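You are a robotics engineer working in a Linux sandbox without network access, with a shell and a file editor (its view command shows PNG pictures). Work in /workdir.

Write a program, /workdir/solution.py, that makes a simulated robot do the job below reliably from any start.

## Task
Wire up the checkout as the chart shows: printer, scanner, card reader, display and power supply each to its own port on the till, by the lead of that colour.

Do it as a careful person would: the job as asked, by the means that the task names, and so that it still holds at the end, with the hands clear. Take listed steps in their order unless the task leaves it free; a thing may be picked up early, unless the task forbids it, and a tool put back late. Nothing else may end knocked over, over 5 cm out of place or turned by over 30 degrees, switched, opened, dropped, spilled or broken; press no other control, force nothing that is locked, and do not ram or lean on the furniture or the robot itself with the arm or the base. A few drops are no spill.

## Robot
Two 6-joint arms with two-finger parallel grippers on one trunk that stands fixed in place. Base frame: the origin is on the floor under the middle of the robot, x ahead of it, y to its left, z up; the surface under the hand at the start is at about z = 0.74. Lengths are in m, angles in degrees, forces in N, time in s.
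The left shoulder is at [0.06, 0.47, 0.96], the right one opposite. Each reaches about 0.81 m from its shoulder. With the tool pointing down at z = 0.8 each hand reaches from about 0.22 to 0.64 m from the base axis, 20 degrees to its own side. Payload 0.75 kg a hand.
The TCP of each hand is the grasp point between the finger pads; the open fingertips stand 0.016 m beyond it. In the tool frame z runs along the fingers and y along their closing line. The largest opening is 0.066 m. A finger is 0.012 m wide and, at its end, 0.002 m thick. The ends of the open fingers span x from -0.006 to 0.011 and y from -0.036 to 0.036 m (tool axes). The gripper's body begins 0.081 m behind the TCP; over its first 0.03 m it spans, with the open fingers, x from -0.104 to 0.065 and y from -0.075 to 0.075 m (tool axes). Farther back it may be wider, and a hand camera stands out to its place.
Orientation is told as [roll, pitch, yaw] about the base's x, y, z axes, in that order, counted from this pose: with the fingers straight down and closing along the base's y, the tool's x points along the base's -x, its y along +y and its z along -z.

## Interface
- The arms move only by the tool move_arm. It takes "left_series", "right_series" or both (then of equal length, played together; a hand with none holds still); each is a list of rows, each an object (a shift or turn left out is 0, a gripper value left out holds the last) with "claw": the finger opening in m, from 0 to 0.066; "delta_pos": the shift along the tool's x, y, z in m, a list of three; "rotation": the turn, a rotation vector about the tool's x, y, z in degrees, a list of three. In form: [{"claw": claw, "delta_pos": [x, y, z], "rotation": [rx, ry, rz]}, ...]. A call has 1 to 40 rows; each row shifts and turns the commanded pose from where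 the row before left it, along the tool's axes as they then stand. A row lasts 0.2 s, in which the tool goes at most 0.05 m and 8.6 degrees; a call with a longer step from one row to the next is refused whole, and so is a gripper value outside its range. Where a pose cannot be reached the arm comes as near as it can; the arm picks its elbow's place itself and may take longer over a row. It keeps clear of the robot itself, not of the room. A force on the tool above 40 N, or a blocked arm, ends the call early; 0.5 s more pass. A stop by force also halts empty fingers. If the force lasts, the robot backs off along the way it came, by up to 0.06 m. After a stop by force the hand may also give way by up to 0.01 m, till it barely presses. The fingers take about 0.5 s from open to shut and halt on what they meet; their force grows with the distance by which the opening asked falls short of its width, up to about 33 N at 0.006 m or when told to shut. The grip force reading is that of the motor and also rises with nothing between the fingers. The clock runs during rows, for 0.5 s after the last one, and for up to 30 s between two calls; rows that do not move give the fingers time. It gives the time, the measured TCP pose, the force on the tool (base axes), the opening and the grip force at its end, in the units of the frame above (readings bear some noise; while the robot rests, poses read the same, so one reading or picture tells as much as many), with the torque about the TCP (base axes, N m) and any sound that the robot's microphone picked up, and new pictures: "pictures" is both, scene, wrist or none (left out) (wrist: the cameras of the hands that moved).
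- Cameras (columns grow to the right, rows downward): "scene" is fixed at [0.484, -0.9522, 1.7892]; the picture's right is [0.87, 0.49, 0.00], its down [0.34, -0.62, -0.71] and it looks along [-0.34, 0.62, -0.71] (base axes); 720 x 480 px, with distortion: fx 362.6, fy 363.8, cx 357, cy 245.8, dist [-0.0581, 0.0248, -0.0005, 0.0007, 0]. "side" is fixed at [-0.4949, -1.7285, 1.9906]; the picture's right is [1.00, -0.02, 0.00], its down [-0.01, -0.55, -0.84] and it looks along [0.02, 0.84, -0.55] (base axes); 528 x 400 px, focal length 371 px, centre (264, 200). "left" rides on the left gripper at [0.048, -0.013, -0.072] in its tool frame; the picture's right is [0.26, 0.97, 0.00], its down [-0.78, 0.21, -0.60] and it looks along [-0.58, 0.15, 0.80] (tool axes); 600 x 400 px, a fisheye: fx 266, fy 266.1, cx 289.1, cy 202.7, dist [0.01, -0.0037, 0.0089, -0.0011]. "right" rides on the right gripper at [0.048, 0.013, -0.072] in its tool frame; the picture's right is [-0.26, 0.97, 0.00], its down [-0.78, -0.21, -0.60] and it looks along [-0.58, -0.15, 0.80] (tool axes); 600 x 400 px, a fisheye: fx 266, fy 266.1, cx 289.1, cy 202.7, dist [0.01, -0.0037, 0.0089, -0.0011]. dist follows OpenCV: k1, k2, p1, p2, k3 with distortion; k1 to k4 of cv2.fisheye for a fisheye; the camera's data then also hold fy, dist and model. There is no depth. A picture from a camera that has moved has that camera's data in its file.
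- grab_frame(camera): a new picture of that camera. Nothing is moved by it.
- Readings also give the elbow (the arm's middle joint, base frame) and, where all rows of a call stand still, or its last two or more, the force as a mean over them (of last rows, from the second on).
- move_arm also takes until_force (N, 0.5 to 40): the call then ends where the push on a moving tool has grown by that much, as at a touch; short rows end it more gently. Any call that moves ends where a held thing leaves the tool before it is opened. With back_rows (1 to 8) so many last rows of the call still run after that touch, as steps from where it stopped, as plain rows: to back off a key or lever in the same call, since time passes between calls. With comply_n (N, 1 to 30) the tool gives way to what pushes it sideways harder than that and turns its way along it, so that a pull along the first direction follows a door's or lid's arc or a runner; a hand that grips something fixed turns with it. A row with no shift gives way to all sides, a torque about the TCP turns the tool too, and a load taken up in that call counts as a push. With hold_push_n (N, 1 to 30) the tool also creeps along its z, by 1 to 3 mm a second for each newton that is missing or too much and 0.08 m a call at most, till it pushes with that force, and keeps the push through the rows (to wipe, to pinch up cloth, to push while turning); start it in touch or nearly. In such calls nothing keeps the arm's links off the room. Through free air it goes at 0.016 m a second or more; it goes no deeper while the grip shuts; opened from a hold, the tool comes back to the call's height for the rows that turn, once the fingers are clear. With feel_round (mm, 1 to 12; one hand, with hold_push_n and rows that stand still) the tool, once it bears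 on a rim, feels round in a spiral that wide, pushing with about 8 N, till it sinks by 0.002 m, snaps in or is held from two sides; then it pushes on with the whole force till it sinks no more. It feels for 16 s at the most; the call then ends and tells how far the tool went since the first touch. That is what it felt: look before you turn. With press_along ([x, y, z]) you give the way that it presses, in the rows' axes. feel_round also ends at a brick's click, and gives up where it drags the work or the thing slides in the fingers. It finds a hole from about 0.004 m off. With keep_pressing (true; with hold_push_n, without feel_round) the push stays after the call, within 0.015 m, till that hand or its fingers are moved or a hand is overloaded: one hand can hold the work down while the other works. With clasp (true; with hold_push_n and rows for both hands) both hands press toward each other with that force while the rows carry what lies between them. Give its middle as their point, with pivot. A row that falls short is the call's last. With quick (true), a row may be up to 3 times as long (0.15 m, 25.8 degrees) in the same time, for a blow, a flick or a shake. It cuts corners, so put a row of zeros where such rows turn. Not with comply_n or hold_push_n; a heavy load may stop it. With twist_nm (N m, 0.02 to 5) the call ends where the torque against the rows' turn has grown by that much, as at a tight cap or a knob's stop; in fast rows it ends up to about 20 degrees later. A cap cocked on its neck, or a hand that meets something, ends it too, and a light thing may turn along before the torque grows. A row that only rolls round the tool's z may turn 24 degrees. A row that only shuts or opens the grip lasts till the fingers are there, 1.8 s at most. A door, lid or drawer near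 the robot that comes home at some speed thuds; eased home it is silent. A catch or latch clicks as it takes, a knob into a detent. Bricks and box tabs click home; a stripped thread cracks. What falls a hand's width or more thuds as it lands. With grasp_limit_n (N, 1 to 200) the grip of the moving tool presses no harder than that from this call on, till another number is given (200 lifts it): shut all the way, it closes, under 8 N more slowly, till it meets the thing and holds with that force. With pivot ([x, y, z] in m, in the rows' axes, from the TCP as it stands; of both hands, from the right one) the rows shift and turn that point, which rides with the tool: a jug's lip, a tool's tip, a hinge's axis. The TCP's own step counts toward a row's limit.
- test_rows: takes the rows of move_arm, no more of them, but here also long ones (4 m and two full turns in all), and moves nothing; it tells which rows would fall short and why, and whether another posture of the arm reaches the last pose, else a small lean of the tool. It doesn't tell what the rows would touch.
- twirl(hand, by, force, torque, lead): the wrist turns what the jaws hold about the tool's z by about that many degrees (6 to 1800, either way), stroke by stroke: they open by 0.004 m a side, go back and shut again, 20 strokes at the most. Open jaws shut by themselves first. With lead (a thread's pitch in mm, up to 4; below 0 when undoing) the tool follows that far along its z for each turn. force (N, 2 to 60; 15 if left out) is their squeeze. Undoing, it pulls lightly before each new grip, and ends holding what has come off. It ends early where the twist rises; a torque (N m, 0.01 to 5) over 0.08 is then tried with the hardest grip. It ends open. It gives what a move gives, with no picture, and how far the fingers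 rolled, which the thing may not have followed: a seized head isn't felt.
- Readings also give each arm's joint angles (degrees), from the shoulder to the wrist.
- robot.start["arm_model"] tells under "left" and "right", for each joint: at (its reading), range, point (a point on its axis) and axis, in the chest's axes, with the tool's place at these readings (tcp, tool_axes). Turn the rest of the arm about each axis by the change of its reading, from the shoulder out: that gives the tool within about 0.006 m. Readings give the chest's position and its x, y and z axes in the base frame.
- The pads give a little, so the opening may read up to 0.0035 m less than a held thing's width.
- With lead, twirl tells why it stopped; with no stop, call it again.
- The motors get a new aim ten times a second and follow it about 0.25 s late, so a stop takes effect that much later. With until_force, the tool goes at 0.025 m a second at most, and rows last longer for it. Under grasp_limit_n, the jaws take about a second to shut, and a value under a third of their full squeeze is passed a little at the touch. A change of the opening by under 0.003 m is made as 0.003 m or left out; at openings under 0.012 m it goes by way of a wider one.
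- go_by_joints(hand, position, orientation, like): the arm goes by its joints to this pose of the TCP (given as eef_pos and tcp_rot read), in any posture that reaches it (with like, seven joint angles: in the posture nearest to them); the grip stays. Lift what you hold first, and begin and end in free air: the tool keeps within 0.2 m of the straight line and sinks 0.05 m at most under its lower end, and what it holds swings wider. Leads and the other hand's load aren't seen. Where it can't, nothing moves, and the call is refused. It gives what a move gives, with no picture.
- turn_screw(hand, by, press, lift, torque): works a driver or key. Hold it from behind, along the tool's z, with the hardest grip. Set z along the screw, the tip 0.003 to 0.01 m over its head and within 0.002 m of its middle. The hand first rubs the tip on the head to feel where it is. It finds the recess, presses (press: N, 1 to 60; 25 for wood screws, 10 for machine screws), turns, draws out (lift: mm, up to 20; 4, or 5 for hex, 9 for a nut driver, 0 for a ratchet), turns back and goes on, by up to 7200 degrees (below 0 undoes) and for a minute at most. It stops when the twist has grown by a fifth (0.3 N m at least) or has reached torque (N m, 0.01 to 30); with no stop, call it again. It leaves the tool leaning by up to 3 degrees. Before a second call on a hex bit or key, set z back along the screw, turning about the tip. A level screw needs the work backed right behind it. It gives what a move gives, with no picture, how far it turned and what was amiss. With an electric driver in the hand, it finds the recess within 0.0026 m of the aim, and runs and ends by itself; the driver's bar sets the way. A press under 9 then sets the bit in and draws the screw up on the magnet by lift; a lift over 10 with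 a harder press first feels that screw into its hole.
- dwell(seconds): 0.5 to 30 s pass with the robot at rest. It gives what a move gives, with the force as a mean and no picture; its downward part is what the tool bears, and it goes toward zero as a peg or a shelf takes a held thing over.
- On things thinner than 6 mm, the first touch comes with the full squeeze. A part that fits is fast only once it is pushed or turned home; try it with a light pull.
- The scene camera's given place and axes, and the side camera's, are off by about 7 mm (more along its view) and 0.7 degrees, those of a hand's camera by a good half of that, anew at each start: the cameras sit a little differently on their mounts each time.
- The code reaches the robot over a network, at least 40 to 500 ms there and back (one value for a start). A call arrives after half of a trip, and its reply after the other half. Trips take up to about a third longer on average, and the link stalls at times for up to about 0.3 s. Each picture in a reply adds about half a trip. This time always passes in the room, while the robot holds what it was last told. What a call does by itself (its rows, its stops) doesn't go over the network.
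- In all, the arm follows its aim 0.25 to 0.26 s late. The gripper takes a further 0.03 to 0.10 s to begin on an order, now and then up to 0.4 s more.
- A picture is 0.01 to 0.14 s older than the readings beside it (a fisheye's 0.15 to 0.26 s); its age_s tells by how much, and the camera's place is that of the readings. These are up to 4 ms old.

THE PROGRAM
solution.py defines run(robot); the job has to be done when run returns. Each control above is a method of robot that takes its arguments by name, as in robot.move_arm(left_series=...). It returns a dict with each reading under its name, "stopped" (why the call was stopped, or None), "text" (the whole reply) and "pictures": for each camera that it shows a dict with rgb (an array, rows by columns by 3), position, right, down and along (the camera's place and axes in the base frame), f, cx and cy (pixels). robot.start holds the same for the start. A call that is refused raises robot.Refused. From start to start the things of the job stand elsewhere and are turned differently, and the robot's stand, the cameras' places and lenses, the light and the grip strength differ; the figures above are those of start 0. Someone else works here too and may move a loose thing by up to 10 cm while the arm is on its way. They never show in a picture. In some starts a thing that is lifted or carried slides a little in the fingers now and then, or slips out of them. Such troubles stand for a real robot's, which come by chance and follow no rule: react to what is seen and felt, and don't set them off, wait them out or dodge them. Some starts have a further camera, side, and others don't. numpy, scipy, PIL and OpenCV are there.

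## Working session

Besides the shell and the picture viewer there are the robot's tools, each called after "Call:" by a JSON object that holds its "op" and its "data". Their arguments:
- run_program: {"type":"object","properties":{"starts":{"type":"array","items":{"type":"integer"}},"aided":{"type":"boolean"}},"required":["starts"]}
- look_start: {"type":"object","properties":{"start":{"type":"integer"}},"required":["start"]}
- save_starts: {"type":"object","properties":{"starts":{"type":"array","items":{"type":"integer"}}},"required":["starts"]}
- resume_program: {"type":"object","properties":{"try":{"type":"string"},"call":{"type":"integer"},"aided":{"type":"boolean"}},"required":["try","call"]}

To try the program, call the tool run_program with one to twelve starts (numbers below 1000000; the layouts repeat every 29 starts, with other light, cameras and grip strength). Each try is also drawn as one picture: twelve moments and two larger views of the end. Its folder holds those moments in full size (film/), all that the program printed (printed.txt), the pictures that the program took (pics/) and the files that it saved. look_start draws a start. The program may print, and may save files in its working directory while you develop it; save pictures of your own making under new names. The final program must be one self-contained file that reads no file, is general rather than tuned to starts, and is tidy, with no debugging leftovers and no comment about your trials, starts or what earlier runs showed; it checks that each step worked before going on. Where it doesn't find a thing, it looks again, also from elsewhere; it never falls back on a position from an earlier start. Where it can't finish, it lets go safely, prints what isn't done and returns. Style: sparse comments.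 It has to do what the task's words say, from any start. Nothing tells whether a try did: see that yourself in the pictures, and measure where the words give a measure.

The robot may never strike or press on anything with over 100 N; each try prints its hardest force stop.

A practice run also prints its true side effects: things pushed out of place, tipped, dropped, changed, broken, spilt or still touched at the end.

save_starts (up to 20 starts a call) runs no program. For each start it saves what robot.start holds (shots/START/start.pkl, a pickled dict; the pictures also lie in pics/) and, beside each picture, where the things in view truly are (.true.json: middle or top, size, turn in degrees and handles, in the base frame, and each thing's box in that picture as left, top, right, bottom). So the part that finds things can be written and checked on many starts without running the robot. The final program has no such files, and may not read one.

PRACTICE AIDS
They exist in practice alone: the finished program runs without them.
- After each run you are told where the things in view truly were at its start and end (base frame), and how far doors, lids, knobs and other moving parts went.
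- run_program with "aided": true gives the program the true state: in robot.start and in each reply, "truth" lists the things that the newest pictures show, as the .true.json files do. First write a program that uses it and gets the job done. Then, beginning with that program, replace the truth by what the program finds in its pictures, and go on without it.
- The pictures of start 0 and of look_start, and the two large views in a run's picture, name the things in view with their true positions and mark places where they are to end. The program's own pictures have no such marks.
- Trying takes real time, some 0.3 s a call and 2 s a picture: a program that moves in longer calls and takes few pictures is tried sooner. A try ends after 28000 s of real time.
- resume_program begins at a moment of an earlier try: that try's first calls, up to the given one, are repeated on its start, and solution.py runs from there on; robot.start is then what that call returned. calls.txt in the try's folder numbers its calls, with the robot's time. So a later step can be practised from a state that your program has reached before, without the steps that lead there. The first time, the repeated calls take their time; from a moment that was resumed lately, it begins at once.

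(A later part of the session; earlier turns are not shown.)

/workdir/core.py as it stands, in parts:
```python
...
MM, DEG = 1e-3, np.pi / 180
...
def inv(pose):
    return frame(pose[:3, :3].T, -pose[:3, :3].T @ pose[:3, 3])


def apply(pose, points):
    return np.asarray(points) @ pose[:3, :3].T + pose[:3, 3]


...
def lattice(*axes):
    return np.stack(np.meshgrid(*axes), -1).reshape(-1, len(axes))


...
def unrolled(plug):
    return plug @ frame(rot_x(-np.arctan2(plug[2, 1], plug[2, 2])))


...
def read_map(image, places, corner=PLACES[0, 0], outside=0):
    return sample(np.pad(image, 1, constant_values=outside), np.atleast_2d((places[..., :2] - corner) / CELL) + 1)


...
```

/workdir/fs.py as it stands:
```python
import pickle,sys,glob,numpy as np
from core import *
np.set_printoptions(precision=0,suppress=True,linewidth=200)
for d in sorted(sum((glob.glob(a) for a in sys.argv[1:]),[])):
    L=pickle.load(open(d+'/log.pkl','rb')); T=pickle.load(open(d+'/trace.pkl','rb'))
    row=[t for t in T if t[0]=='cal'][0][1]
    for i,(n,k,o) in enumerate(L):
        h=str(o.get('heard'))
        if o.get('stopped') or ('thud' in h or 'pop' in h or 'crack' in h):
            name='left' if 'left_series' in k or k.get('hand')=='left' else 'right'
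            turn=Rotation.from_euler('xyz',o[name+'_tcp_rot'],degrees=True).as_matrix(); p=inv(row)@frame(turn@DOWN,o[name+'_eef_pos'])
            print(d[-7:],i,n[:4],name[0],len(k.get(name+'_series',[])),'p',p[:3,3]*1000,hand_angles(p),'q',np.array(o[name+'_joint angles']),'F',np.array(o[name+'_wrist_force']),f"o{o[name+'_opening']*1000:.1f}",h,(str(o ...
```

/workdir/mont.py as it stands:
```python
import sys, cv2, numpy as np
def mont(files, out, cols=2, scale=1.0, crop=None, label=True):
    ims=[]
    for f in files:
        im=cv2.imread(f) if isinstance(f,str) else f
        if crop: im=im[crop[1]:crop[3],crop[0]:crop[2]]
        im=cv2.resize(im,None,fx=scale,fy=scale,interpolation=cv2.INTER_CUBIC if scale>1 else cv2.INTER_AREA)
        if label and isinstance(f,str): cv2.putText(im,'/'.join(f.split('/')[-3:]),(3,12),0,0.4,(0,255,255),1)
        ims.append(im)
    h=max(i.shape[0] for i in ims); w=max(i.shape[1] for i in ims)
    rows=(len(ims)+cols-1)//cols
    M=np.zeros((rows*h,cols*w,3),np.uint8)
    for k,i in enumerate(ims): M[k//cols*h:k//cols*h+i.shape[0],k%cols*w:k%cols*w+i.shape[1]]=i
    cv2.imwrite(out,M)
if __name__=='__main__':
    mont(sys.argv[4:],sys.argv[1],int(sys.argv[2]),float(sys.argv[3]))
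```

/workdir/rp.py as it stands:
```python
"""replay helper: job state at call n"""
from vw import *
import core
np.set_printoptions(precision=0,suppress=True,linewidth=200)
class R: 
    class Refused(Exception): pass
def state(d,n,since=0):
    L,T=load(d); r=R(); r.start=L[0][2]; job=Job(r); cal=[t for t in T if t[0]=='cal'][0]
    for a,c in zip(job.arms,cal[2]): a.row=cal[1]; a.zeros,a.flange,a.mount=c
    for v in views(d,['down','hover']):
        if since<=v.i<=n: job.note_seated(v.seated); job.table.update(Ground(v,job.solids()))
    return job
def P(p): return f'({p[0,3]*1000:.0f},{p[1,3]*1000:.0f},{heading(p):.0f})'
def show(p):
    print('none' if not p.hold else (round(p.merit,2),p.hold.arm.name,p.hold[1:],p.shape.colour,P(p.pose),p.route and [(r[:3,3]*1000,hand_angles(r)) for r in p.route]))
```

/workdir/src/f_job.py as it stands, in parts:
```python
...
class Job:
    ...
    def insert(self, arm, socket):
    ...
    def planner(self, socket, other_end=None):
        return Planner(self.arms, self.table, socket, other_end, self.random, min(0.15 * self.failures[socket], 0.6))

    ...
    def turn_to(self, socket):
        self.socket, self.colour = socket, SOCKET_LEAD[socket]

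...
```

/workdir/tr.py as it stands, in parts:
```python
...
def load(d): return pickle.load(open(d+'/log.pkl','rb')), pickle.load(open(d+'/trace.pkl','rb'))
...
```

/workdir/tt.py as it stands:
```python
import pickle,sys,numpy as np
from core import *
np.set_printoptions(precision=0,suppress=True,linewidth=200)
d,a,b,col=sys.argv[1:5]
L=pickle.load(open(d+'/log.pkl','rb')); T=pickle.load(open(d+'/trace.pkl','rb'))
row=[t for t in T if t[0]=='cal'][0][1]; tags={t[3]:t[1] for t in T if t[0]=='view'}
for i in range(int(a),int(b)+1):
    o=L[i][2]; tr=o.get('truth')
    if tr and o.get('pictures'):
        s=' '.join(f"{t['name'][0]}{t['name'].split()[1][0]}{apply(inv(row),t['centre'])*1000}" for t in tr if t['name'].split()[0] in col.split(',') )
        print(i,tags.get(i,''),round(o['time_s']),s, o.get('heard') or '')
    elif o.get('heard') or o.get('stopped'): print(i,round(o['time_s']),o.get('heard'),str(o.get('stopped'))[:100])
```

```bash
cd /workdir && python tr.py - runs/022_start* | cut -c1-900; python fs.py 'runs/022*' | cut -c1-250
```

```text
===== runs/022_start147 [491.6  44.  738. ] [6] | #56 haul0 o-2.2 | #98 6 OK | #140 9 OK | #187 7 ('back',) OK | #230 4 OK | #284 5 OK | #331 8 x OK | #427 1 OK | #470 3 OK | #522 0 OK | #569 2 x OK 
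===== runs/022_start148 [492.4  85.8 736.7] [6] | #56 haul0 o-2.0 | #97 6 OK | #138 9 OK | #188 7 ('back',) OK | #231 4 ('back',) OK | #275 5 OK | #329 rel8 ('back',) | #347 8 OK | #394 1 OK | #438 3 OK | #494 0 OK | #537 2 OK 
===== runs/022_start149 [494.3  45.1 736.7] [6] | #56 haul0 o-2.2 | #95 rel6 | #110 6 OK | #160 9 OK | #209 7 ('back',) OK | #254 4 OK | #296 5 OK | #347 rel8 | #367 8 OK | #415 1 OK | #461 3 OK | #504 0 OK | #549 2 OK 
===== runs/022_start150 [494.6  -7.4 737. ] [6] | #58 haul0 o-2.2 | #97 6 OK | #146 9 OK | #192 7 ('back',) OK | #237 4 ('back',) OK | #284 rel5 ('back',) | #312 5 ('back',) OK | #370 rel8 ('back',) | #390 8 ('back',) OK | #441 1 OK | #483 3 OK | #527 0 OK | #575 2 OK 
===== runs/022_start151 [493.6  -4.6 737.4] [6] | #58 tug0 o-1.9 | #84 haul0 o-1.9 | #125 6 OK | #168 9 OK | #219 7 ('back',) OK | #276 4 ('back',) OK | #321 rel5 ('back',) | #351 5 ('back',) OK | #395 rel8 o-18.9 grip | #410 8 ('back',) OK | #467 1 OK | #517 3 OK | #570 0 OK | #615 2 OK 
===== runs/022_start152 [490.5  42.9 736.7] [6] | #58 haul0 o-2.1 | #99 rel6 | #117 6 OK | #177 9 OK | #231 7 OK | #272 4 ('back',) OK | #327 5 OK | #372 8 ('back',) OK | #421 1 OK | #474 3 x OK | #573 haul0 | #615 0 OK | #664 2 OK 
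===== runs/022_start153 [495.1  37.1 736.2] [7] | #58 haul0 | #96 7 high | #109 7 ('back',) OK | #147 4 ('back',) OK | #199 6 OK | #243 rel9 | #261 9 OK | #311 5 ('back',) OK | #358 8 OK | #413 1 OK | #463 3 OK | #515 0 OK | #561 2 OK 
===== runs/022_start154 [494.7  88.  737. ] [6] | #56 tug0 | #86 haul0 o-2.0 | #127 6 OK | #174 rel9 | #193 9 OK | #244 7 ('back',) OK | #288 4 ('back',) OK | #335 5 OK | #380 rel8 ('back',) | #402 8 ('back',) OK | #448 1 OK | #490 3 OK | #544 rel0 | #566 0 OK | #608 rel2 | #629 2 OK 
===== runs/022_start155 [496.7  34.1 737.6] [6] | #58 haul0 o-2.1 | #98 6 OK | #144 9 OK | #198 7 ('back',) OK | #255 4 x OK | #332 5 OK | #374 8 OK | #423 1 OK | #469 3 OK | #524 0 OK | #567 2 OK 
===== runs/022_start156 [503.4  -9.4 737.3] [6] | #58 haul0 o-2.2 | #103 6 OK | #145 9 OK | #191 7 ('back',) OK | #234 4 ('back',) OK | #291 5 x x x HALF OK | #445 8  REL ('back',) | #469 8 OK | #519 1 OK | #559 3 ('back',) OK | #605 haul0 | #647 0 OK | #688 2 OK 
===== runs/022_start157 [444.6  -8.5 738.7] [6] | #60 tug0 | #88 haul0 o-1.9 | #144 6 OK | #188 9 OK | #242 7 OK | #296 4 force | #312 4 o0.2 OK | #357 rel5 | #382 5 r12 OK | #426 8 ('back',) slipped | #444 8 ('back',) OK | #499 1 x OK | #575 3 OK | #650 0 OK | #697 2 shifted | #724 2 OK 
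===== runs/022_start84 [492.1  37.7 738.4] [6] | #58 haul0 o-2.0 | #97 rel6 | #116 6 OK | #158 9 OK | #206 rel7S r89 o-3.1 ('back',) ('sweep',) | #230 7 OK | #273 rel4S moved | #294 rel4S moved | #316 4 moved | #338 tug4 o-2.6 | #365 tug4 slipped | #390 rel4S r89 o-3.1 ('sweep',) | #416 5 OK | #460 rel8 | #481 8 force | #506 rel8S  DIR ('back',) OK | #555 1 OK | #595 3 OK | #637 0 OK | #681 2 OK | #749 rel4 ('back',) | #776 4 ('back',) x x x x NOTIN | #908 4 ('back',) OK ('unseated', 8) 
tart157 305 move r 1 p [-220. -124.   21.] [-15.  91.  16.] q [ 53.  28.   0. 118.  37.  38. -67.] F [ 1. -0.  4.] o15.2 None row 1 ( the force on the tool passed its limit at 40 N (th
tart157 436 move r 4 p [-89.  10.  83.] [-26.   3.  -4.] q [ 66.  44.   0.  72. -30.  58.  77.] F [-0. -1. -2.] o0.0 None row 4 ( the held thing left the tool; the commanded pose i
start84 380 move r 2 p [ -98. -261.  125.] [ -2. -60.   1.] q [ 38.  20.   0. 102.  -3.  57.  99.] F [0. 0. 1.] o0.0 None row 2 ( the held thing left the tool; the commanded pose i
start84 493 move r 2 p [-110. -155.   90.] [-28.  -6.   4.] q [ 57.  27.   0. 103. -38.  39.  93.] F [ 2.  1. -2.] o19.9 None row 2 ( the force on the tool passed its limit at 52 N (th
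start84 759 move r 5 p [-146. -257.   24.] [-12.  75.  -3.] q [ 39.  24.   0. 123.  13.  22. -47.] F [ 0. -0.  0.] o13.6 pop 
```

```bash
cd /workdir && python tr.py vc runs/022_start84:200:420 | cut -c1-250; python tt.py runs/022_start84 262 340 blue | cut -c1-220 | head -30; python vw.py runs/022_start84 268 337 down,hover,close 3 0.8
```

```text
===== runs/022_start84 [492.1  37.7 738.4] [6] OK 
#206 rel7 r-25,1 -0.6 (-192,-90,97r-89)->[ -95.8 -155.5]60 c0.84 >r-25,6 -0.5 (-192,-88,97r89) o-3.1 ('back',) ('sweep',) 
#230 7 r-15,0 0.8 (-193,-75,81) c0.75 >r-15,0 0.8 (-193,-73,80) OK 
#273 rel4 r-25,1 -0.5 (-16,-182,14r-89)->[-105.5  -64.2]-30 moved 
#294 rel4 r-25,0,T,a8 -0.6 (-57,-187,-176r-90)->[-93.9 -70.8]150 moved 
#316 4 r-40,0,a-5 -0.1 (-12,-183,12) moved 
#338 tug4 r0,0 1.1 (-194,-206,19)->[-157.9  -93.6]-60 o-2.6 
#365 tug4 r0,0 1.0 (-92,-189,-35)->[-120.  -274.2]-90 slipped 
#390 rel4 r-25,-0 -0.3 (-17,-249,-19r90)->[-125.5  -25.8]30 c0.75 >r-35,-1 -0.3 (-16,-250,-20r89) o-3.1 ('sweep',) 
#416 5 l-25,0 0.7 (-187,18,-85) c0.80 >l-25,0 0.7 (-185,17,-85) 
265 447 snap None
270 down 454 bl[-150. -193.   20.] bp[ -10. -183.   42.] bp[ -23. -184.    8.] 
272 down 457 bl[-150. -193.   20.] bp[ -10. -183.   42.] bp[ -23. -184.    8.] 
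274 hover 462 bl[-150. -193.   20.] bp[ -10. -183.   42.] bp[ -23. -184.    8.] 
278 down 468 bl[-150. -193.   20.] bp[ -10. -183.   42.] bp[ -23. -184.    8.] 
280 down 472 bl[-150. -193.   20.] bp[ -10. -183.   42.] bp[ -23. -184.    8.] 
282 down 476 bl[-150. -193.   20.] bp[ -10. -183.   42.] bp[ -23. -184.    8.] 
284 down 480 bl[-150. -193.   20.] bp[ -10. -183.   42.] bp[ -23. -184.    8.] 
286 down 486 bl[-150. -193.   20.] bp[ -10. -183.   42.] bp[ -23. -184.    8.] 
289 down 491 bl[-150. -193.   20.] bp[ -10. -183.   42.] bp[ -23. -184.    8.] 
291 down 495 bl[-150. -193.   20.] bp[ -10. -183.   42.] bp[ -23. -184.    8.] 
293 down 499 bl[-150. -193.   20.] bp[ -10. -183.   42.] bp[ -23. -184.    8.] 
296 hover 507 bl[-150. -193.   20.] bp[ -10. -183.   42.] bp[ -23. -184.    8.] 
300 down 513 bl[-150. -193.   20.] bp[ -10. -183.   42.] bp[ -23. -184.    8.] 
302 down 516 bl[-150. -193.   20.] bp[ -10. -183.   42.] bp[ -23. -184.    8.] 
304 down 520 bl[-150. -193.   20.] bp[ -10. -183.   42.] 
306 down 525 bl[-150. -193.   20.] bp[ -10. -183.   42.] 
308 down 530 bl[-150. -193.   20.] bp[ -10. -183.   42.] bp[ -23. -184.    8.] 
311 down 536 bl[-150. -193.   20.] bp[ -10. -183.   42.] bp[ -23. -184.    8.] 
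313 down 540 bl[-150. -193.   20.] bp[ -10. -183.   42.] bp[ -23. -184.    8.] 
315 down 544 bl[-150. -193.   20.] bp[ -10. -183.   42.] bp[ -23. -184.    8.] 
318 hover 550 bl[-150. -193.   20.] bp[ -10. -183.   42.] bp[ -23. -184.    8.] 
322 down 557 bl[-150. -193.   20.] bp[ -10. -183.   42.] bp[ -23. -184.    8.] 
324 down 560 bl[-150. -193.   20.] bp[ -10. -183.   42.] bp[ -23. -184.    8.] 
326 down 564 bl[-150. -193.   20.] bp[ -10. -183.   42.] 
328 down 569 bl[-150. -193.   20.] bp[ -10. -183.   42.] 
330 down 574 bl[-150. -193.   20.] bp[ -10. -183.   42.] bp[ -23. -184.    8.] 
333 down 580 bl[-150. -193.   20.] bp[ -10. -183.   42.] bp[ -23. -184.    8.] 
335 down 584 bl[-150. -193.   20.] bp[ -10. -183.   42.] bp[ -23. -184.    8.] 
337 down 588 bl[-150. -193.   20.] bp[ -10. -183.   42.] bp[ -23. -184.    8.] 
```

View /workdir/v/a.png

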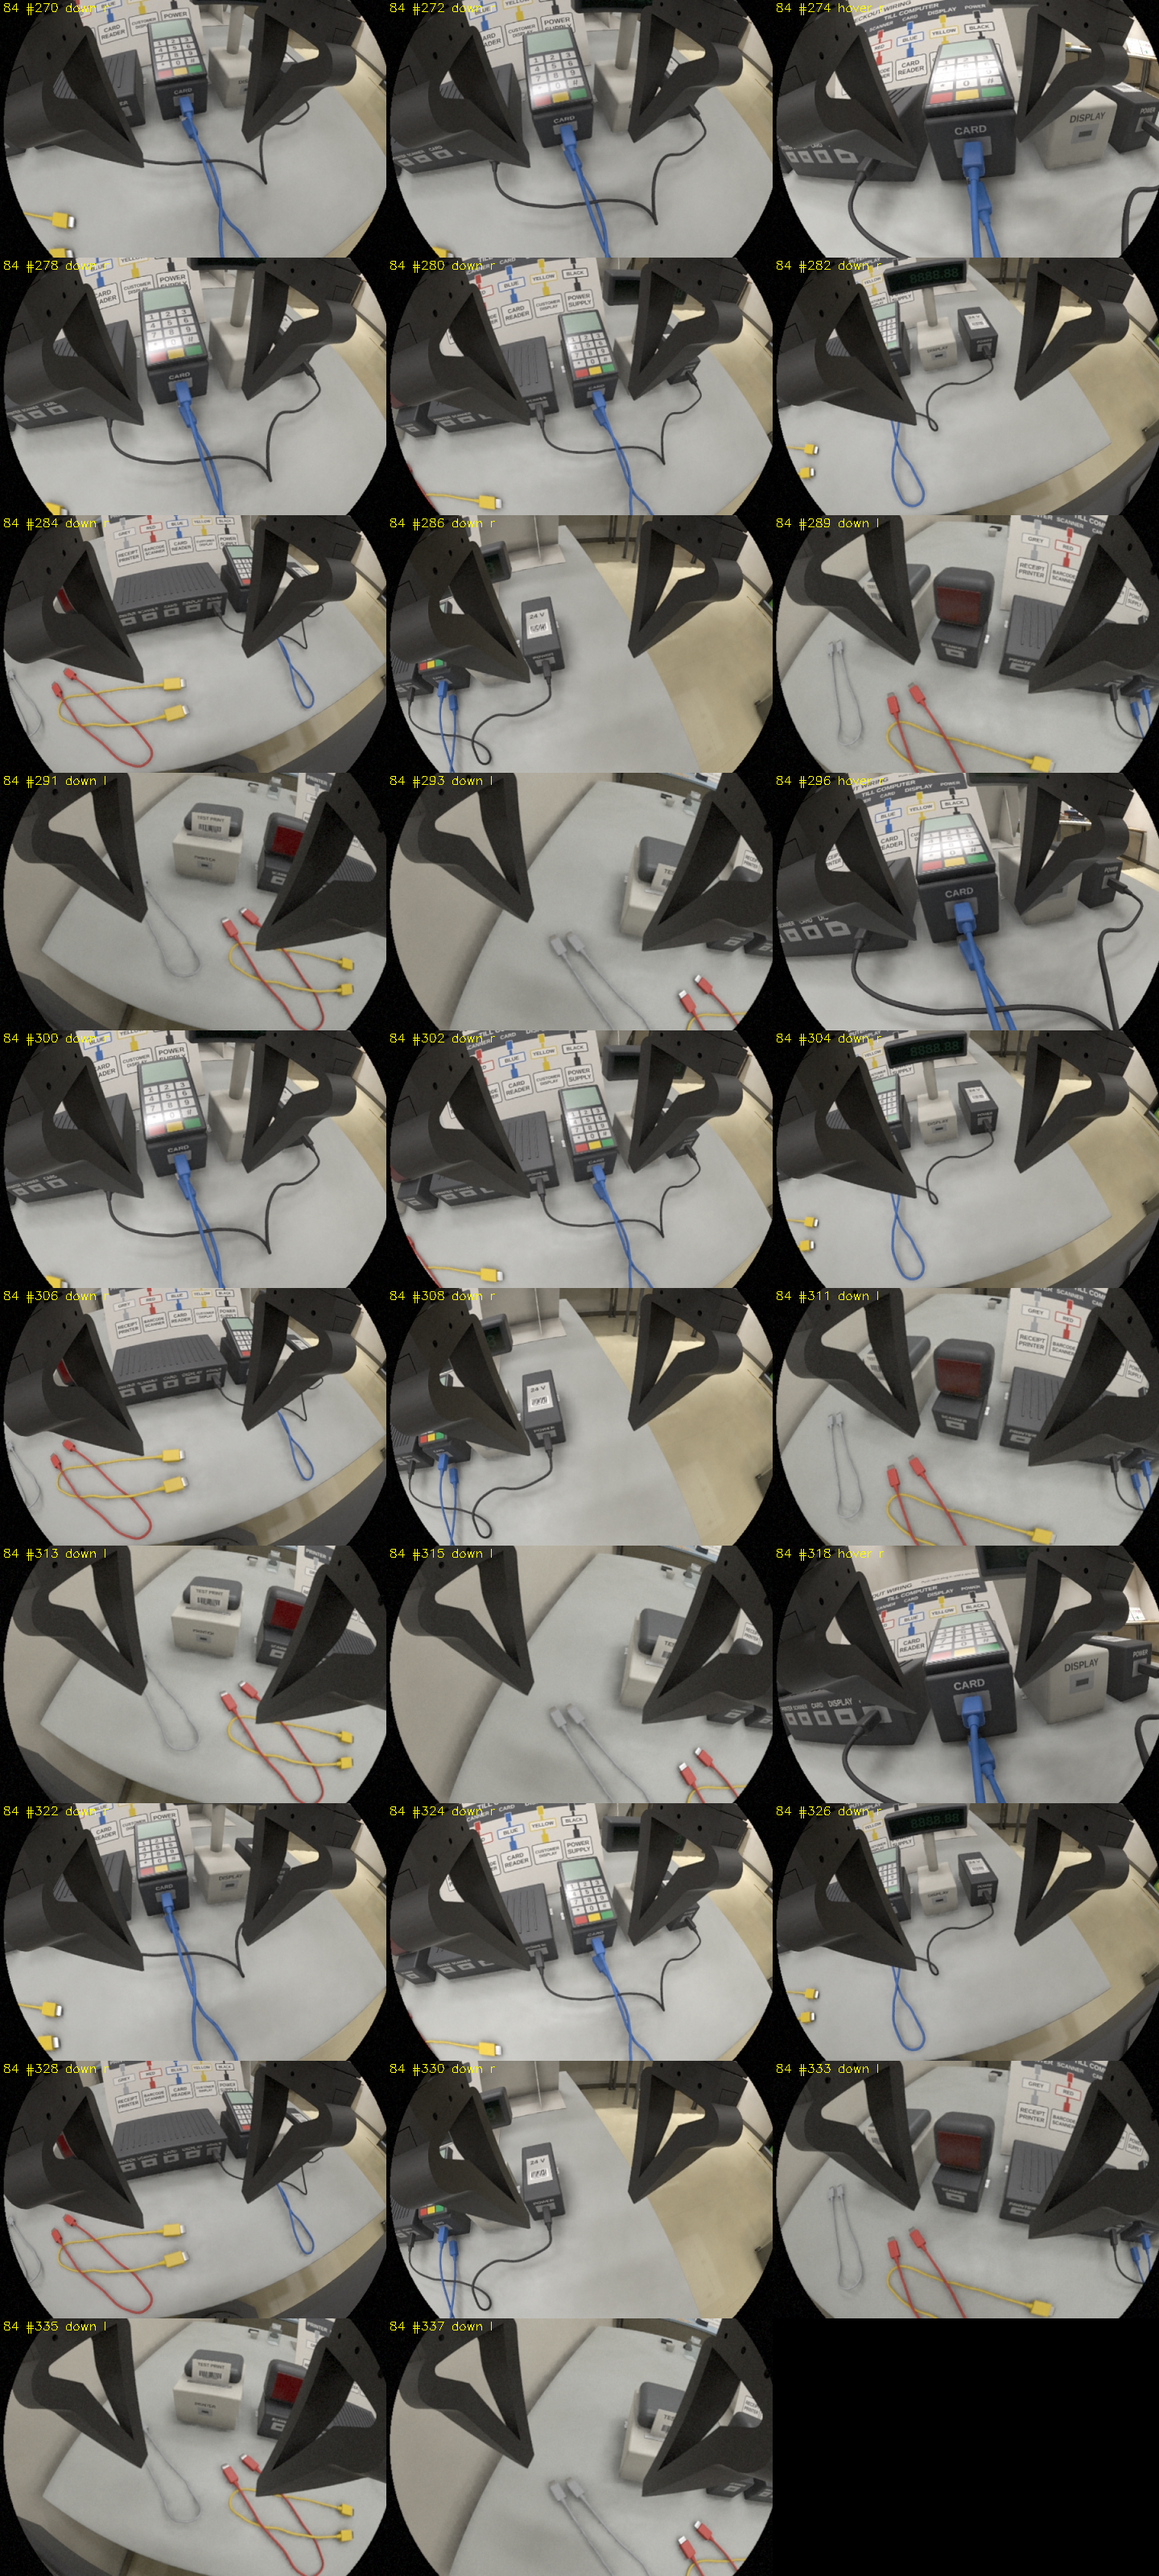

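```bash
cd /workdir && python tr.py vpaew runs/022_start147:331:426 | cut -c1-1500; cat > /tmp/t.py <<'EOF'
import sys; sys.path.insert(0,'/workdir')
from tr import *
d=sys.argv[1]; L,T=load(d); last=None
for i,(n,k,o) in enumerate(L):
    if o.get('heard') and i>int(sys.argv[2]): print(i,'heard',o['heard'])
    for t in o.get('truth',[]):
        if i>int(sys.argv[2]) and t['name']==sys.argv[3] and abs(t['middle'][1]-float(sys.argv[4]))<0.02:
            s=(tuple(t['middle']),t.get('turn'), tuple(t.get('size',[])))
            if s!=last: print(i,s)
            last=s
EOF
python /tmp/t.py runs/022_start147 340 'yellow plug' -0.25
```

```text
===== runs/022_start147 [491.6  44.  738. ] [6] >r-25,0 0.8 (-135,83,44) a-18.1,-0.3,-2.7 a-15.4,0.0,-1.9 a-11.4,0.0,-1.7 a-9.3,0.1,-0.3 a-2.2,-0.4,3.2 a-3.1,-0.8,0.2 e-3.5,-0.7,-0.5 e-1.9,0.4,-1.3 p-1.0,-0.2,-1.0(1,-0,0|1) p-0.1,0.5,-0.7(2,-0,0|5) p0.3,0.5,-0.5(4,-0,0|4) p1.2,0.1,-0.7(6,-1,0|5) p1.7,0.0,-0.8(9,-1,0|10) p2.4,0.5,-0.7(12,-1,1|12) p2.6,0.7,-0.8(15,-1,2|15) p3.2,0.8,-0.6(18,-1,2|15) p3.9,1.1,-0.3(21,-2,3|19) p5.2,1.0,0.4(24,-3,4|25) p6.5,1.2,0.7(27,-4,4|27) p6.6,1.2,0.7(30,-4,3|31) p7.0,1.0,1.2(31,-3,3|34) p7.1,1.1,1.2(31,-3,3|33) p7.3,1.2,1.3(31,-3,2|34) x#381 w7.5,0.2,1.6 w7.4,0.0,1.7 w7.3,0.0,1.8 w6.6,0.1,1.9 w-6.9,9.1,-1.8 a-19.1,-1.6,-3.4 a-16.3,-1.8,-3.7 a-11.7,0.4,-2.0 a-9.2,0.5,-1.0 a-6.4,0.6,-0.6 a-2.7,1.2,0.4 a-18.2,-0.8,0.2 a-15.0,0.2,0.6 a-12.4,-0.4,0.1 a-9.0,-0.7,-0.1 a-5.9,-0.1,-0.7 a-3.3,-1.1,-0.2 e-1.1,0.0,0.1 e0.6,-0.0,-0.5 p0.8,0.0,-0.5(1,0,0|6) p1.1,0.2,-0.6(2,0,0|6) p1.5,0.3,-0.6(4,-0,0|7) p1.9,0.2,-0.6(6,-0,0|8) p3.7,0.5,-0.6(9,-0,0|12) p5.2,0.7,-0.7(12,-1,0|15) p6.0,0.8,-0.5(15,-1,1|20) p6.7,1.0,-0.8(18,-2,1|24) p7.5,1.1,-0.7(21,-2,1|26) p7.8,1.3,-0.9(24,-3,2|27) p8.3,1.4,-0.9(27,-4,2|31)! OK 
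#427 1 l-20,0 0.9 (-135,408,80) Traceback (most recent call last):
  File "/tmp/t.py", line 7, in <module>
    if i>int(sys.argv[2]) and t['name']==sys.argv[3] and abs(t['middle'][1]-float(sys.argv[4]))<0.02:
                                                             ~^^^^^^^^^^
KeyError: 'middle'
```

```bash
cd /workdir && cat tt.py; python tt.py runs/022_start147 375 680 yellow | awk '{k=$0; sub(/^[0-9]+ [a-z]+ [0-9]+ /,"",k); if(k!=p) print; p=k}' | cut -c1-160 | head -30; python vw.py runs/022_start147 380 680 stuck,check 4 0.7
```

```text
import pickle,sys,numpy as np
from core import *
np.set_printoptions(precision=0,suppress=True,linewidth=200)
d,a,b,col=sys.argv[1:5]
L=pickle.load(open(d+'/log.pkl','rb')); T=pickle.load(open(d+'/trace.pkl','rb'))
row=[t for t in T if t[0]=='cal'][0][1]; tags={t[3]:t[1] for t in T if t[0]=='view'}
for i in range(int(a),int(b)+1):
    o=L[i][2]; tr=o.get('truth')
    if tr and o.get('pictures'):
        s=' '.join(f"{t['name'][0]}{t['name'].split()[1][0]}{apply(inv(row),t['centre'])*1000}" for t in tr if t['name'].split()[0] in col.split(',') )
        print(i,tags.get(i,''),round(o['time_s']),s, o.get('heard') or '')
    elif o.get('heard') or o.get('stopped'): print(i,round(o['time_s']),o.get('heard'),str(o.get('stopped'))[:100])
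381 stuck 611 yl[ -84. -204.   29.] yp[-13. -49.  42.] yp[ -18. -294.   43.] 
389 hand 621 yl[-129. -204.   24.] yp[-13. -49.  42.] yp[-114. -291.   40.] 
392 row 625 yl[-101. -205.   25.] yp[-13. -49.  42.] yp[ -54. -294.   39.] 
398 hand 633 yl[ -91. -205.   27.] yp[-13. -49.  42.] yp[ -34. -294.   41.] 
420 659 snap None
426 down 670 yl[ -82. -201.   26.] yp[-13. -49.  42.] yp[ -17. -291.   40.] 
464 721 snap None
469 down 729 yl[ -82. -201.   26.] yp[-13. -49.  42.] yp[ -17. -291.   40.] 
516 791 snap None
521 down 800 yl[ -82. -201.   26.] yp[-13. -49.  42.] yp[ -17. -291.   40.] 
561 855 snap None
566 down 863 yl[ -82. -201.   26.] yp[-13. -49.  42.] yp[ -17. -291.   40.] 
637 954 snap None
642 check 962 yl[ -82. -201.   26.] yp[-13. -49.  42.] yp[ -17. -291.   40.] Traceback (most recent call last):
  File "/workdir/tt.py", line 8, in <module>
    o=L[i][2]; tr=o.get('truth')
      ~^^^
IndexError: list index out of range
```

View /workdir/v/a.png

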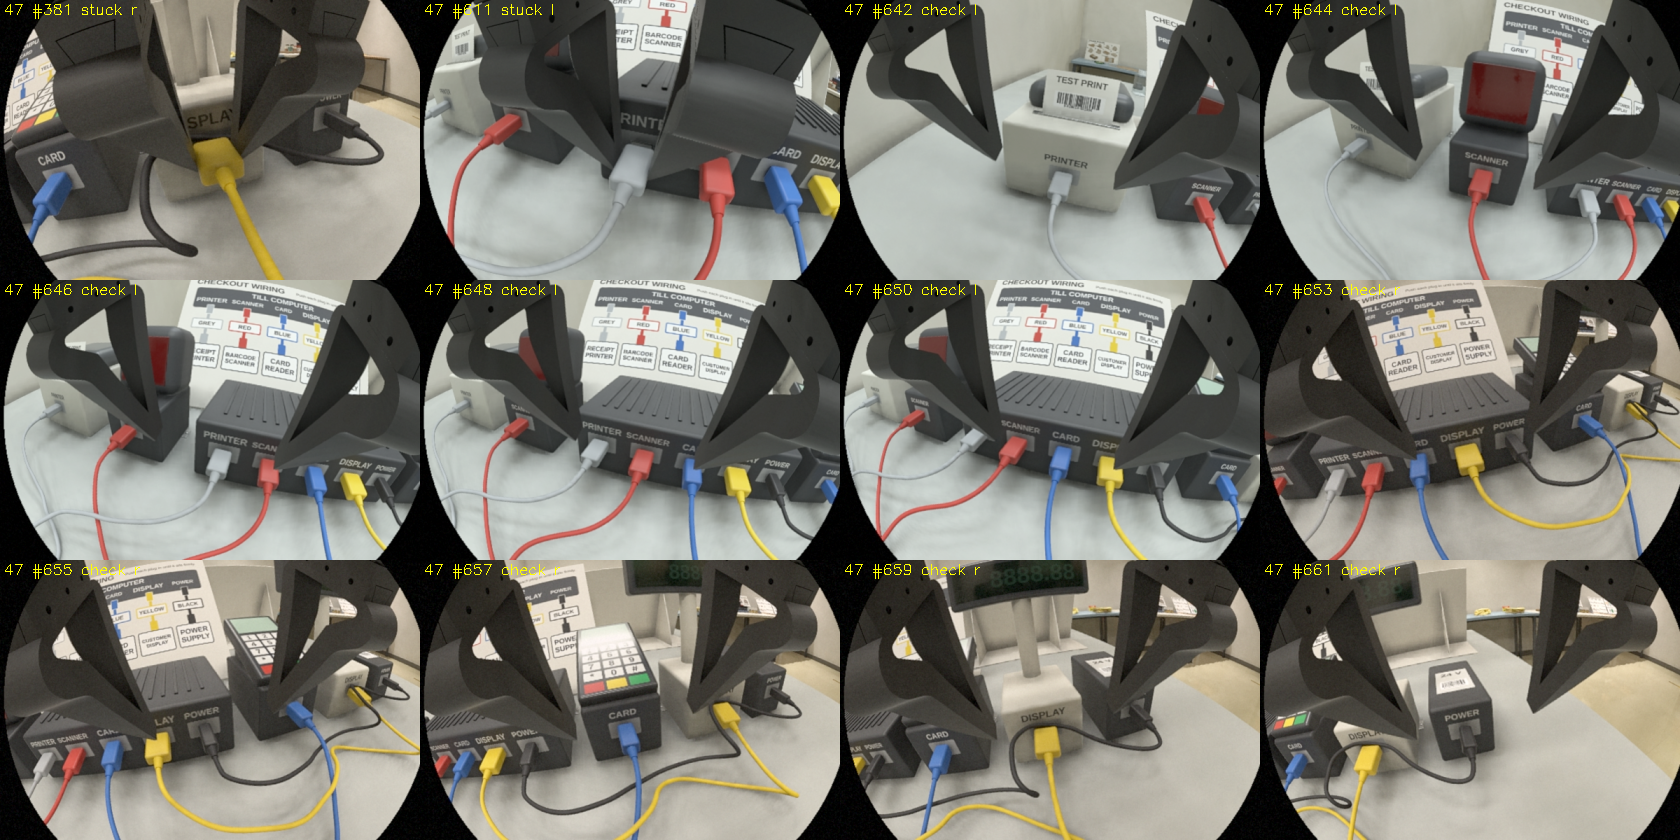

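```bash
cd /workdir && python tr.py vgo runs/022_start157:290:330 runs/022_start84:455:512 | cut -c1-400; python tt.py runs/022_start84 478 505 yellow | cut -c1-200; cat > /tmp/t.py <<'EOF'
import sys; sys.path.insert(0,'/workdir')
from tr import *
d=sys.argv[1]; L,T=load(d); row=[t for t in T if t[0]=='cal'][0][1]
for i in range(int(sys.argv[2]),int(sys.argv[3])+1):
    n,k,o=L[i]; s=sys.argv[4]
    print(i,n[:5],len(k.get(s+'_series',[])),apply(inv(row),o[s+'_eef_pos'])*1000,o[s+'_tcp_rot'],o[s+'_wrist_force'],o[s+'_opening'],str(o.get('stopped'))[:260])
EOF
python /tmp/t.py runs/022_start84 489 496 right; python /tmp/t.py runs/022_start157 302 307 right; python vw.py runs/022_start84 478 505 down,hover,close 4 0.7; cp v/a.png v/b.png; python vw.py runs/022_start157 296 316 hover,close 4 0.7; python -c "
import cv2,numpy as np
a,b=cv2.imread('v/a.png'),cv2.imread('v/b.png'); w=max(a.shape[1],b.shape[1]); p=lambda i:np.pad(i,((0,0),(0,w-i.shape[1]),(0,0))); cv2.imwrite('v/a.png',np.vstack([p(b),p(a)]))"
```

```text
===== runs/022_start157 [444.6  -8.5 738.7] [6] OK 
#296 4 r-10,17 -0.5 (-226,-107,86) >r-15,17 -0.5 (-227,-106,86) g[-0.6 -1.1  0.5]C g[-2.1 -1.6 -0.9]C force 
#312 4 r-10,17 -0.3 (-223,-106,87) >r-10,17 -0.3 (-224,-104,88) g[ 0.8 -0.7  0.3]C g[-0.2 -0.4 -0.6]C o0.2 o-1.0 o-1.0 
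===== runs/022_start84 [492.1  37.7 738.4] [6] 
#460 rel8 l-12,0 -0.1 (-84,-16,-93)->[-119.1  -60. ]-0 >l-12,1 -0.1 (-83,-17,-93) g[-0.5 -2.4 -0.7] o-1.5 o-1.5 o-1.5 
#481 8 r-25,0 0.6 (-76,-102,-37) >r-25,0 0.7 (-75,-104,-37) g[-1.2 -1.   1.1] o-1.5 o-1.5 force 
#506 rel8 r-12,1 -0.7 (-99,-177,-37r-89)->[-116.    24.9]30 >r-25,6 0.8 (-100,-183,-41) DIR g[-1.1 -1.7 -0.2] o-1.5 ('back',) o-1.5 o-1.5 
480 down 811 yl[-140.   12.   14.] yp[-13. -43.  42.] yp[-85. -91.   9.] 
482 hover 816 yl[-140.   12.   14.] yp[-13. -43.  42.] yp[-85. -91.   9.] 
484 close 819 yl[-140.   12.   14.] yp[-13. -43.  42.] yp[-84. -92.   8.] 
493 830 None stopped in row 2 (right hand): the force on the tool passed its limit at 52 N (the readings are from
503 down 844 yl[-147.  -38.   11.] yp[-13. -43.  42.] yp[-108. -172.    7.] 
505 down 847 yl[-147.  -38.   11.] yp[-13. -43.  42.] yp[-108. -172.    7.] 
489 move_ 3 [-88.8 -83.4  58.2] [1.2, -26.3, -35.0] [2.6, 1.9, -2.9] 0.0199 None
490 move_ 4 [-87.  -83.5  82.7] [1.7, -26.3, -35.5] [-0.7, -0.8, -2.3] 0.0199 None
491 move_ 2 [ -94.8 -127.9   81.2] [1.4, -26.6, -25.1] [3.8, 7.6, -4.3] 0.0199 None
492 move_ 2 [-105.1 -155.8   85.7] [3.6, -27.4, -13.4] [18.1, 26.0, -12.0] 0.0203 None
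493 move_ 2 [-109.6 -154.5   89.9] [5.0, -28.0, -8.9] [1.6, 1.3, -2.4] 0.0199 stopped in row 2 (right hand): the force on the tool passed its limit at 52 N (the readings are from after the stop); the commanded pose is now the measured one
494 move_ 2 [-109.5 -155.    89.5] [4.8, -27.8, -9.3] [2.5, 3.3, -3.2] 0.0199 None
495 move_ 3 [-117.2 -153.6   87.6] [4.9, -27.8, -10.0] [10.5, 10.2, -5.7] 0.0199 None
496 move_ 4 [-118.7 -156.4   43.7] [1.6, -27.4, -9.0] [2.2, 0.6, 1.5] 0.0199 None
302 move_ 1 [-216.  -124.7   36.2] [16.3, -14.1, 87.9] [0.9, 0.7, 0.2] 0.0239 None
303 move_ 5 [-219.3 -125.6   23.9] [16.4, -14.1, 87.9] [-0.1, 0.1, -0.2] 0.0239 None
304 move_ 3 [-219.7 -124.5   20.6] [16.3, -14.3, 87.7] [-1.2, -0.3, 5.1] 0.0237 None
305 move_ 1 [-219.7 -124.3   21. ] [16.3, -14.3, 87.4] [0.8, -0.4, 3.8] 0.0152 stopped in row 1 (right hand): the force on the tool passed its limit at 40 N (the readings are from after the stop); the commanded pose is now the measured one
306 move_ 2 [-219.7 -124.1   21.1] [16.3, -14.4, 87.5] [1.9, 0.6, 1.2] 0.017 None
307 move_ 5 [-211.4 -133.7   47.7] [16.3, -14.2, 87.6] [1.2, 1.0, -0.9] 0.0161 None
```

View /workdir/v/a.png

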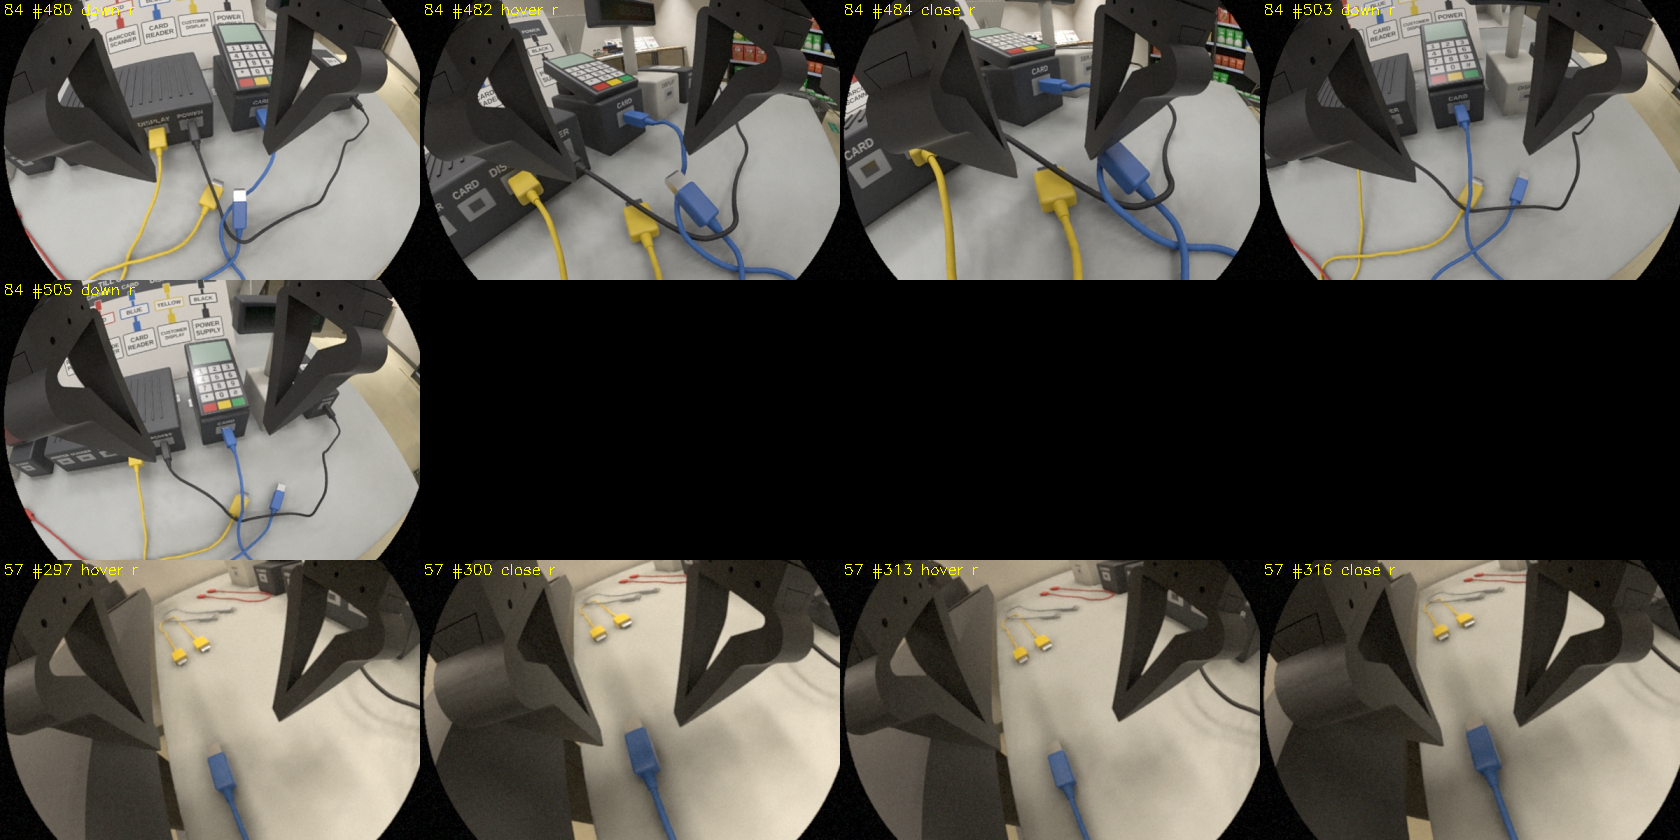

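```bash
cd /workdir && cat > /tmp/t.py <<'EOF'
import sys,glob; sys.path.insert(0,'/workdir')
from tr import *
out=[]
for d in sorted(glob.glob('runs/02[012]_start*')):
    L,T=load(d); row=[t for t in T if t[0]=='cal'][0][1]
    steps={t[2] for t in T if t[0]=='step'}
    for i,(n,k,o) in enumerate(L):
        for s in ('left','right'):
            if s+'_series' in k and i>60 and i not in steps and i-1 not in steps:
                p=apply(inv(row),o[s+'_eef_pos'])*1000
                if o[s+'_opening']<0.0215 and o[s+'_finger_force']>15 and p[0]<-45:
                    out.append((np.linalg.norm(o[s+'_wrist_force']),d[5:],i,p,np.array(o[s+'_wrist_force']),o.get('heard'),bool(o['stopped'])))
    del L
f=np.array([o[0] for o in out]); print(len(f),np.percentile(f,[50,90,99,99.5,99.9]))
for o in sorted(out,key=lambda o:-o[0])[:28]: print(round(o[0]),*o[1:])
EOF
python /tmp/t.py; cat > /tmp/t2.py <<'EOF'
import sys; sys.path.insert(0,'/workdir')
from rp import *
job=state('runs/022_start84',484,470); job.turn_to(8)
L,T=load('runs/022_start84'); plug=[t for t in T if t[0]=='replan' and abs(t[4][1,3]+0.104)<0.002][0][4]
p=job.planner(8); np.set_printoptions(precision=1)
front = apply(unrolled(plug), [lattice([x], np.arange(-4, 5, 2), [0]) * MM for x in range(-10, 26, 2)])
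print(read_map(p.foreign,front).T)
EOF
python /tmp/t2.py
```

```text
6060 [ 2.7  5.6  8.7  9.7 23.8]
34 022_start84 492 [-105.1 -155.8   85.7] [ 18.1  26.  -12. ] None False
28 021_start104 468 [ -60.8 -209.   105.1] [ 10.6   9.7 -23.5] None False
26 022_start84 789 [-120.6  -52.6   90.4] [ 11.4 -22.3  -5.2] None False
25 021_start104 467 [ -59.8 -208.6   99.3] [  8.    7.3 -22.8] None False
25 020_start128 336 [-224.1  323.5   18.8] [ 1.4  9.8 23.2] None False
24 021_start104 472 [ -85.7 -223.2   70.3] [19.8 12.3 -6.6] None False
24 021_start104 471 [ -80.7 -219.9   69.2] [18.5 13.4 -6.8] None False
23 021_start104 479 [ -86.5 -227.2   59.8] [18.6 12.5 -3. ] None False
22 021_start104 476 [ -86.2 -225.8   64.2] [18.  12.  -4.5] None False
21 022_start152 580 [-199.6  300.2   17.8] [-9.  -0.7 18.8] None False
20 021_start104 475 [ -83.8 -224.    60.9] [16.1 11.1 -3.2] None False
19 021_start86 92 [-233.1  210.7   20.7] [-6.2  7.1 16. ] None False
18 021_start80 326 [-128.5 -269.8   83.6] [ 7.8 15.8 -4.7] None False
18 022_start156 612 [-213.8  336.4   18.6] [-4.1 -0.6 17.7] None False
16 022_start84 379 [ -85.4 -226.8  117.4] [10.   8.8 -9.2] None False
16 022_start84 495 [-117.2 -153.6   87.6] [10.5 10.2 -5.7] None False
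15 020_start88 350 [-104.   256.5   21.1] [-5.2  5.  13.1] None False
14 021_start80 351 [-108.9 -129.5   77.6] [  0.3 -14.3  -0.1] None False
12 022_start84 352 [-175.6 -204.8  131.9] [ 9.9  2.  -6.9] None False
12 022_start84 350 [-176.  -204.4  131.8] [ 9.5  1.2 -7. ] None False
11 022_start156 301 [-186.4    9.3   82.7] [ 5.1  9.8 -1.7] None False
11 022_start153 470 [-218.9  385.1   22.7] [-4.8 -0.2  9.4] None False
11 022_start149 422 [-157.7  381.5   21.8] [-1.7 -0.1 10.4] None False
11 022_start84 758 [-105.1 -253.6   27.3] [10.1  2.6 -1.5] None False
10 021_start104 583 [-127.6  -14.4   65.6] [ 4.8  8.1 -3.9] None False
10 022_start153 208 [-59.5  80.7  76.4] [ 4.6  8.4 -3.1] None False
10 022_start147 244 [-170.   -76.5   82.3] [ 3.5 -9.2 -2. ] None False
10 021_start145 366 [-136.6  103.4   66.6] [ 2.8  8.9 -3.7] None False
[[0.  0.  0.  0.7 1.  0.7 0.5 0.3 1.  0.8 0.  0.  0.  0.  0.  0.  0.  0. ]
 [0.  0.  0.  0.  0.4 0.6 1.  1.  1.  0.9 0.  0.  0.  0.  0.  0.  0.  0. ]
 [0.  0.  0.  0.  0.  0.  0.  0.8 1.  1.  0.8 0.  0.  0.1 0.  0.  0.  0. ]
 [0.  0.  0.  0.  0.  0.  0.  0.  0.9 1.  1.  1.  0.3 0.1 0.  0.  0.  0. ]
 [0.  0.  0.  0.  0.  0.  0.  0.1 0.9 1.  1.  1.  1.  0.5 0.  0.  0.  0. ]]
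```

```bash
cd /workdir && python tr.py vpwh runs/022_start156:291:445 | cut -c1-3500; python tt.py runs/022_start156 310 445 yellow | cut -c1-200; python vw.py runs/022_start156 310 445 stuck,check 4 0.7
```

```text
===== runs/022_start156 [503.4  -9.4 737.3] [6] >r-10,0,a5 -0.1 (-212,33,-102) H30 A[ 0.  -0.5  0. ]89/89 H25 A[ 0.2 -0.1  0.1]83/85 p0.3,-0.2,-0.1(1,0,0|8) p1.0,-0.3,-0.5(2,0,0|2) p1.4,-0.2,-0.5(4,0,0|8) p1.5,-0.2,-0.5(6,0,0|8) p1.9,0.5,-0.5(9,0,0|13) p2.3,0.8,-0.6(12,0,1|12) p3.0,1.3,-0.6(15,-0,1|14) p3.3,1.4,-0.6(17,2,2|19) p4.6,1.5,-0.1(19,4,3|17) p5.3,1.7,0.4(21,6,3|28) p6.1,1.5,0.5(23,8,3|22) p6.5,1.9,1.0(25,11,3|30) p6.7,2.0,1.0(26,12,3|30) p6.8,2.1,1.0(26,12,2|27) p6.9,2.1,1.1(26,12,2|28) x#343 w6.3,0.3,1.9 w6.3,0.2,2.2 w6.2,-0.1,2.3 w6.0,-0.3,2.4 w5.9,-0.6,2.4 w5.8,-0.9,2.5 w5.5,-1.1,2.6 H19 A[-0.2 -0.   0.2]98/98 p5.6,0.9,-0.7(1,-0,0|6) p5.5,0.9,-0.5(2,-1,0|4) p5.5,1.0,-0.4(4,-1,0|5) p5.5,1.1,-0.6(6,-2,0|7) p5.6,1.4,-0.7(9,-2,0|8) p5.9,1.4,-1.1(12,-3,1|11) p6.0,1.4,-0.6(14,-1,2|15) p6.0,1.4,-0.7(16,1,3|17) p6.0,1.4,-0.5(18,4,3|19) p6.3,1.5,-0.0(20,7,4|24) p6.6,1.7,0.3(22,9,4|27) p6.8,1.8,0.6(24,12,4|26) p7.2,2.0,1.0(26,13,4|31) p7.5,2.1,1.3(26,13,4|29) p7.7,2.2,1.6(26,13,3|23) x#373 w7.7,0.3,2.4 w7.6,-0.0,2.5 w7.4,-0.2,2.9 w7.3,-0.4,3.0 w7.2,-0.6,3.1 w7.3,-0.8,3.0 w7.1,-1.0,3.0 H15 A[0.1 0.2 0.1]94/95 p6.1,1.5,-0.3(1,-1,0|2) p6.0,1.5,-0.5(2,-1,0|5) p6.2,1.4,-0.5(4,-2,0|5) p6.3,1.5,-0.5(6,-3,0|6) p6.6,1.6,-0.6(9,-4,0|9) p6.7,1.8,-0.7(12,-4,1|12) p6.8,1.7,-0.8(14,-2,2|12) p6.8,1.9,-0.8(16,1,2|14) p6.9,1.8,-0.8(18,4,3|16) p7.7,1.8,-0.8(20,7,4|16) p7.9,1.9,-0.7(22,10,5|25) p8.3,2.2,0.5(24,13,5|31) p9.3,2.3,1.5(26,13,5|34) p9.2,2.2,1.5(26,13,4|31) p9.4,2.3,1.4(26,13,3|30) x#403 w8.9,0.7,2.1 w8.6,0.5,2.3 w8.6,0.3,2.3 w8.6,-0.2,2.3 w8.5,-0.4,2.3 w8.4,-0.6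,2.5 w8.2,-0.8,2.8 H22 A[ 0.2 -0.2 -0.2]98/99 HALF A[ 0.3 -0.3  0.2]177/195 H24 A[ 0.2 -0.5  0.2]100/101 p6.0,-0.0,-1.3(1,0,0|5) p6.0,0.0,-1.4(2,0,0|6) p6.1,0.2,-1.5(4,0,0|6) p6.1,0.4,-1.5(6,0,0|7) p6.2,0.6,-1.6(9,-0,0|8) p6.3,0.8,-1.6(12,-1,1|12) p6.3,1.2,-1.7(15,-1,3|15) p6.3,1.2,-1.7(17,2,4|17) p8.5,0.8,-0.9(19,4,5|14)! OK 
#445 8 r-25,10,a5 -0.1 (-124,-72,-108) 
315 hand 467 yl[-151.   44.   15.] yp[-43. -46.  43.] yp[-141.  -40.    8.] 
343 stuck 495 yl[-142.   36.   17.] yp[-29. -45.  46.] yp[-130.  -55.    8.] 
356 hand 509 yl[-142.   37.   16.] yp[-29. -45.  44.] yp[-130.  -56.    8.] 
373 stuck 526 yl[-142.   36.   18.] yp[-28. -45.  46.] yp[-130.  -56.    8.] 
386 hand 540 yl[-142.   37.   16.] yp[-29. -45.  44.] yp[-129.  -56.    8.] 
403 stuck 557 yl[-141.   36.   18.] yp[-28. -45.  46.] yp[-129.  -56.    8.] 
416 hand 570 yl[-141.   34.   16.] yp[-28. -46.  44.] yp[-129.  -57.    8.] 
422 check 578 yl[-141.   34.   16.] yp[-28. -46.  44.] yp[-129.  -57.    8.] 
428 hand 586 yl[-141.   34.   16.] yp[-28. -46.  44.] yp[-129.  -57.    8.] 
437 596 snap None
442 down 602 yl[-140.   34.   15.] yp[-25. -46.  42.] yp[-129.  -57.    8.] 
444 down 606 yl[-140.   34.   15.] yp[-25. -46.  42.] yp[-129.  -57.    8.] 
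```

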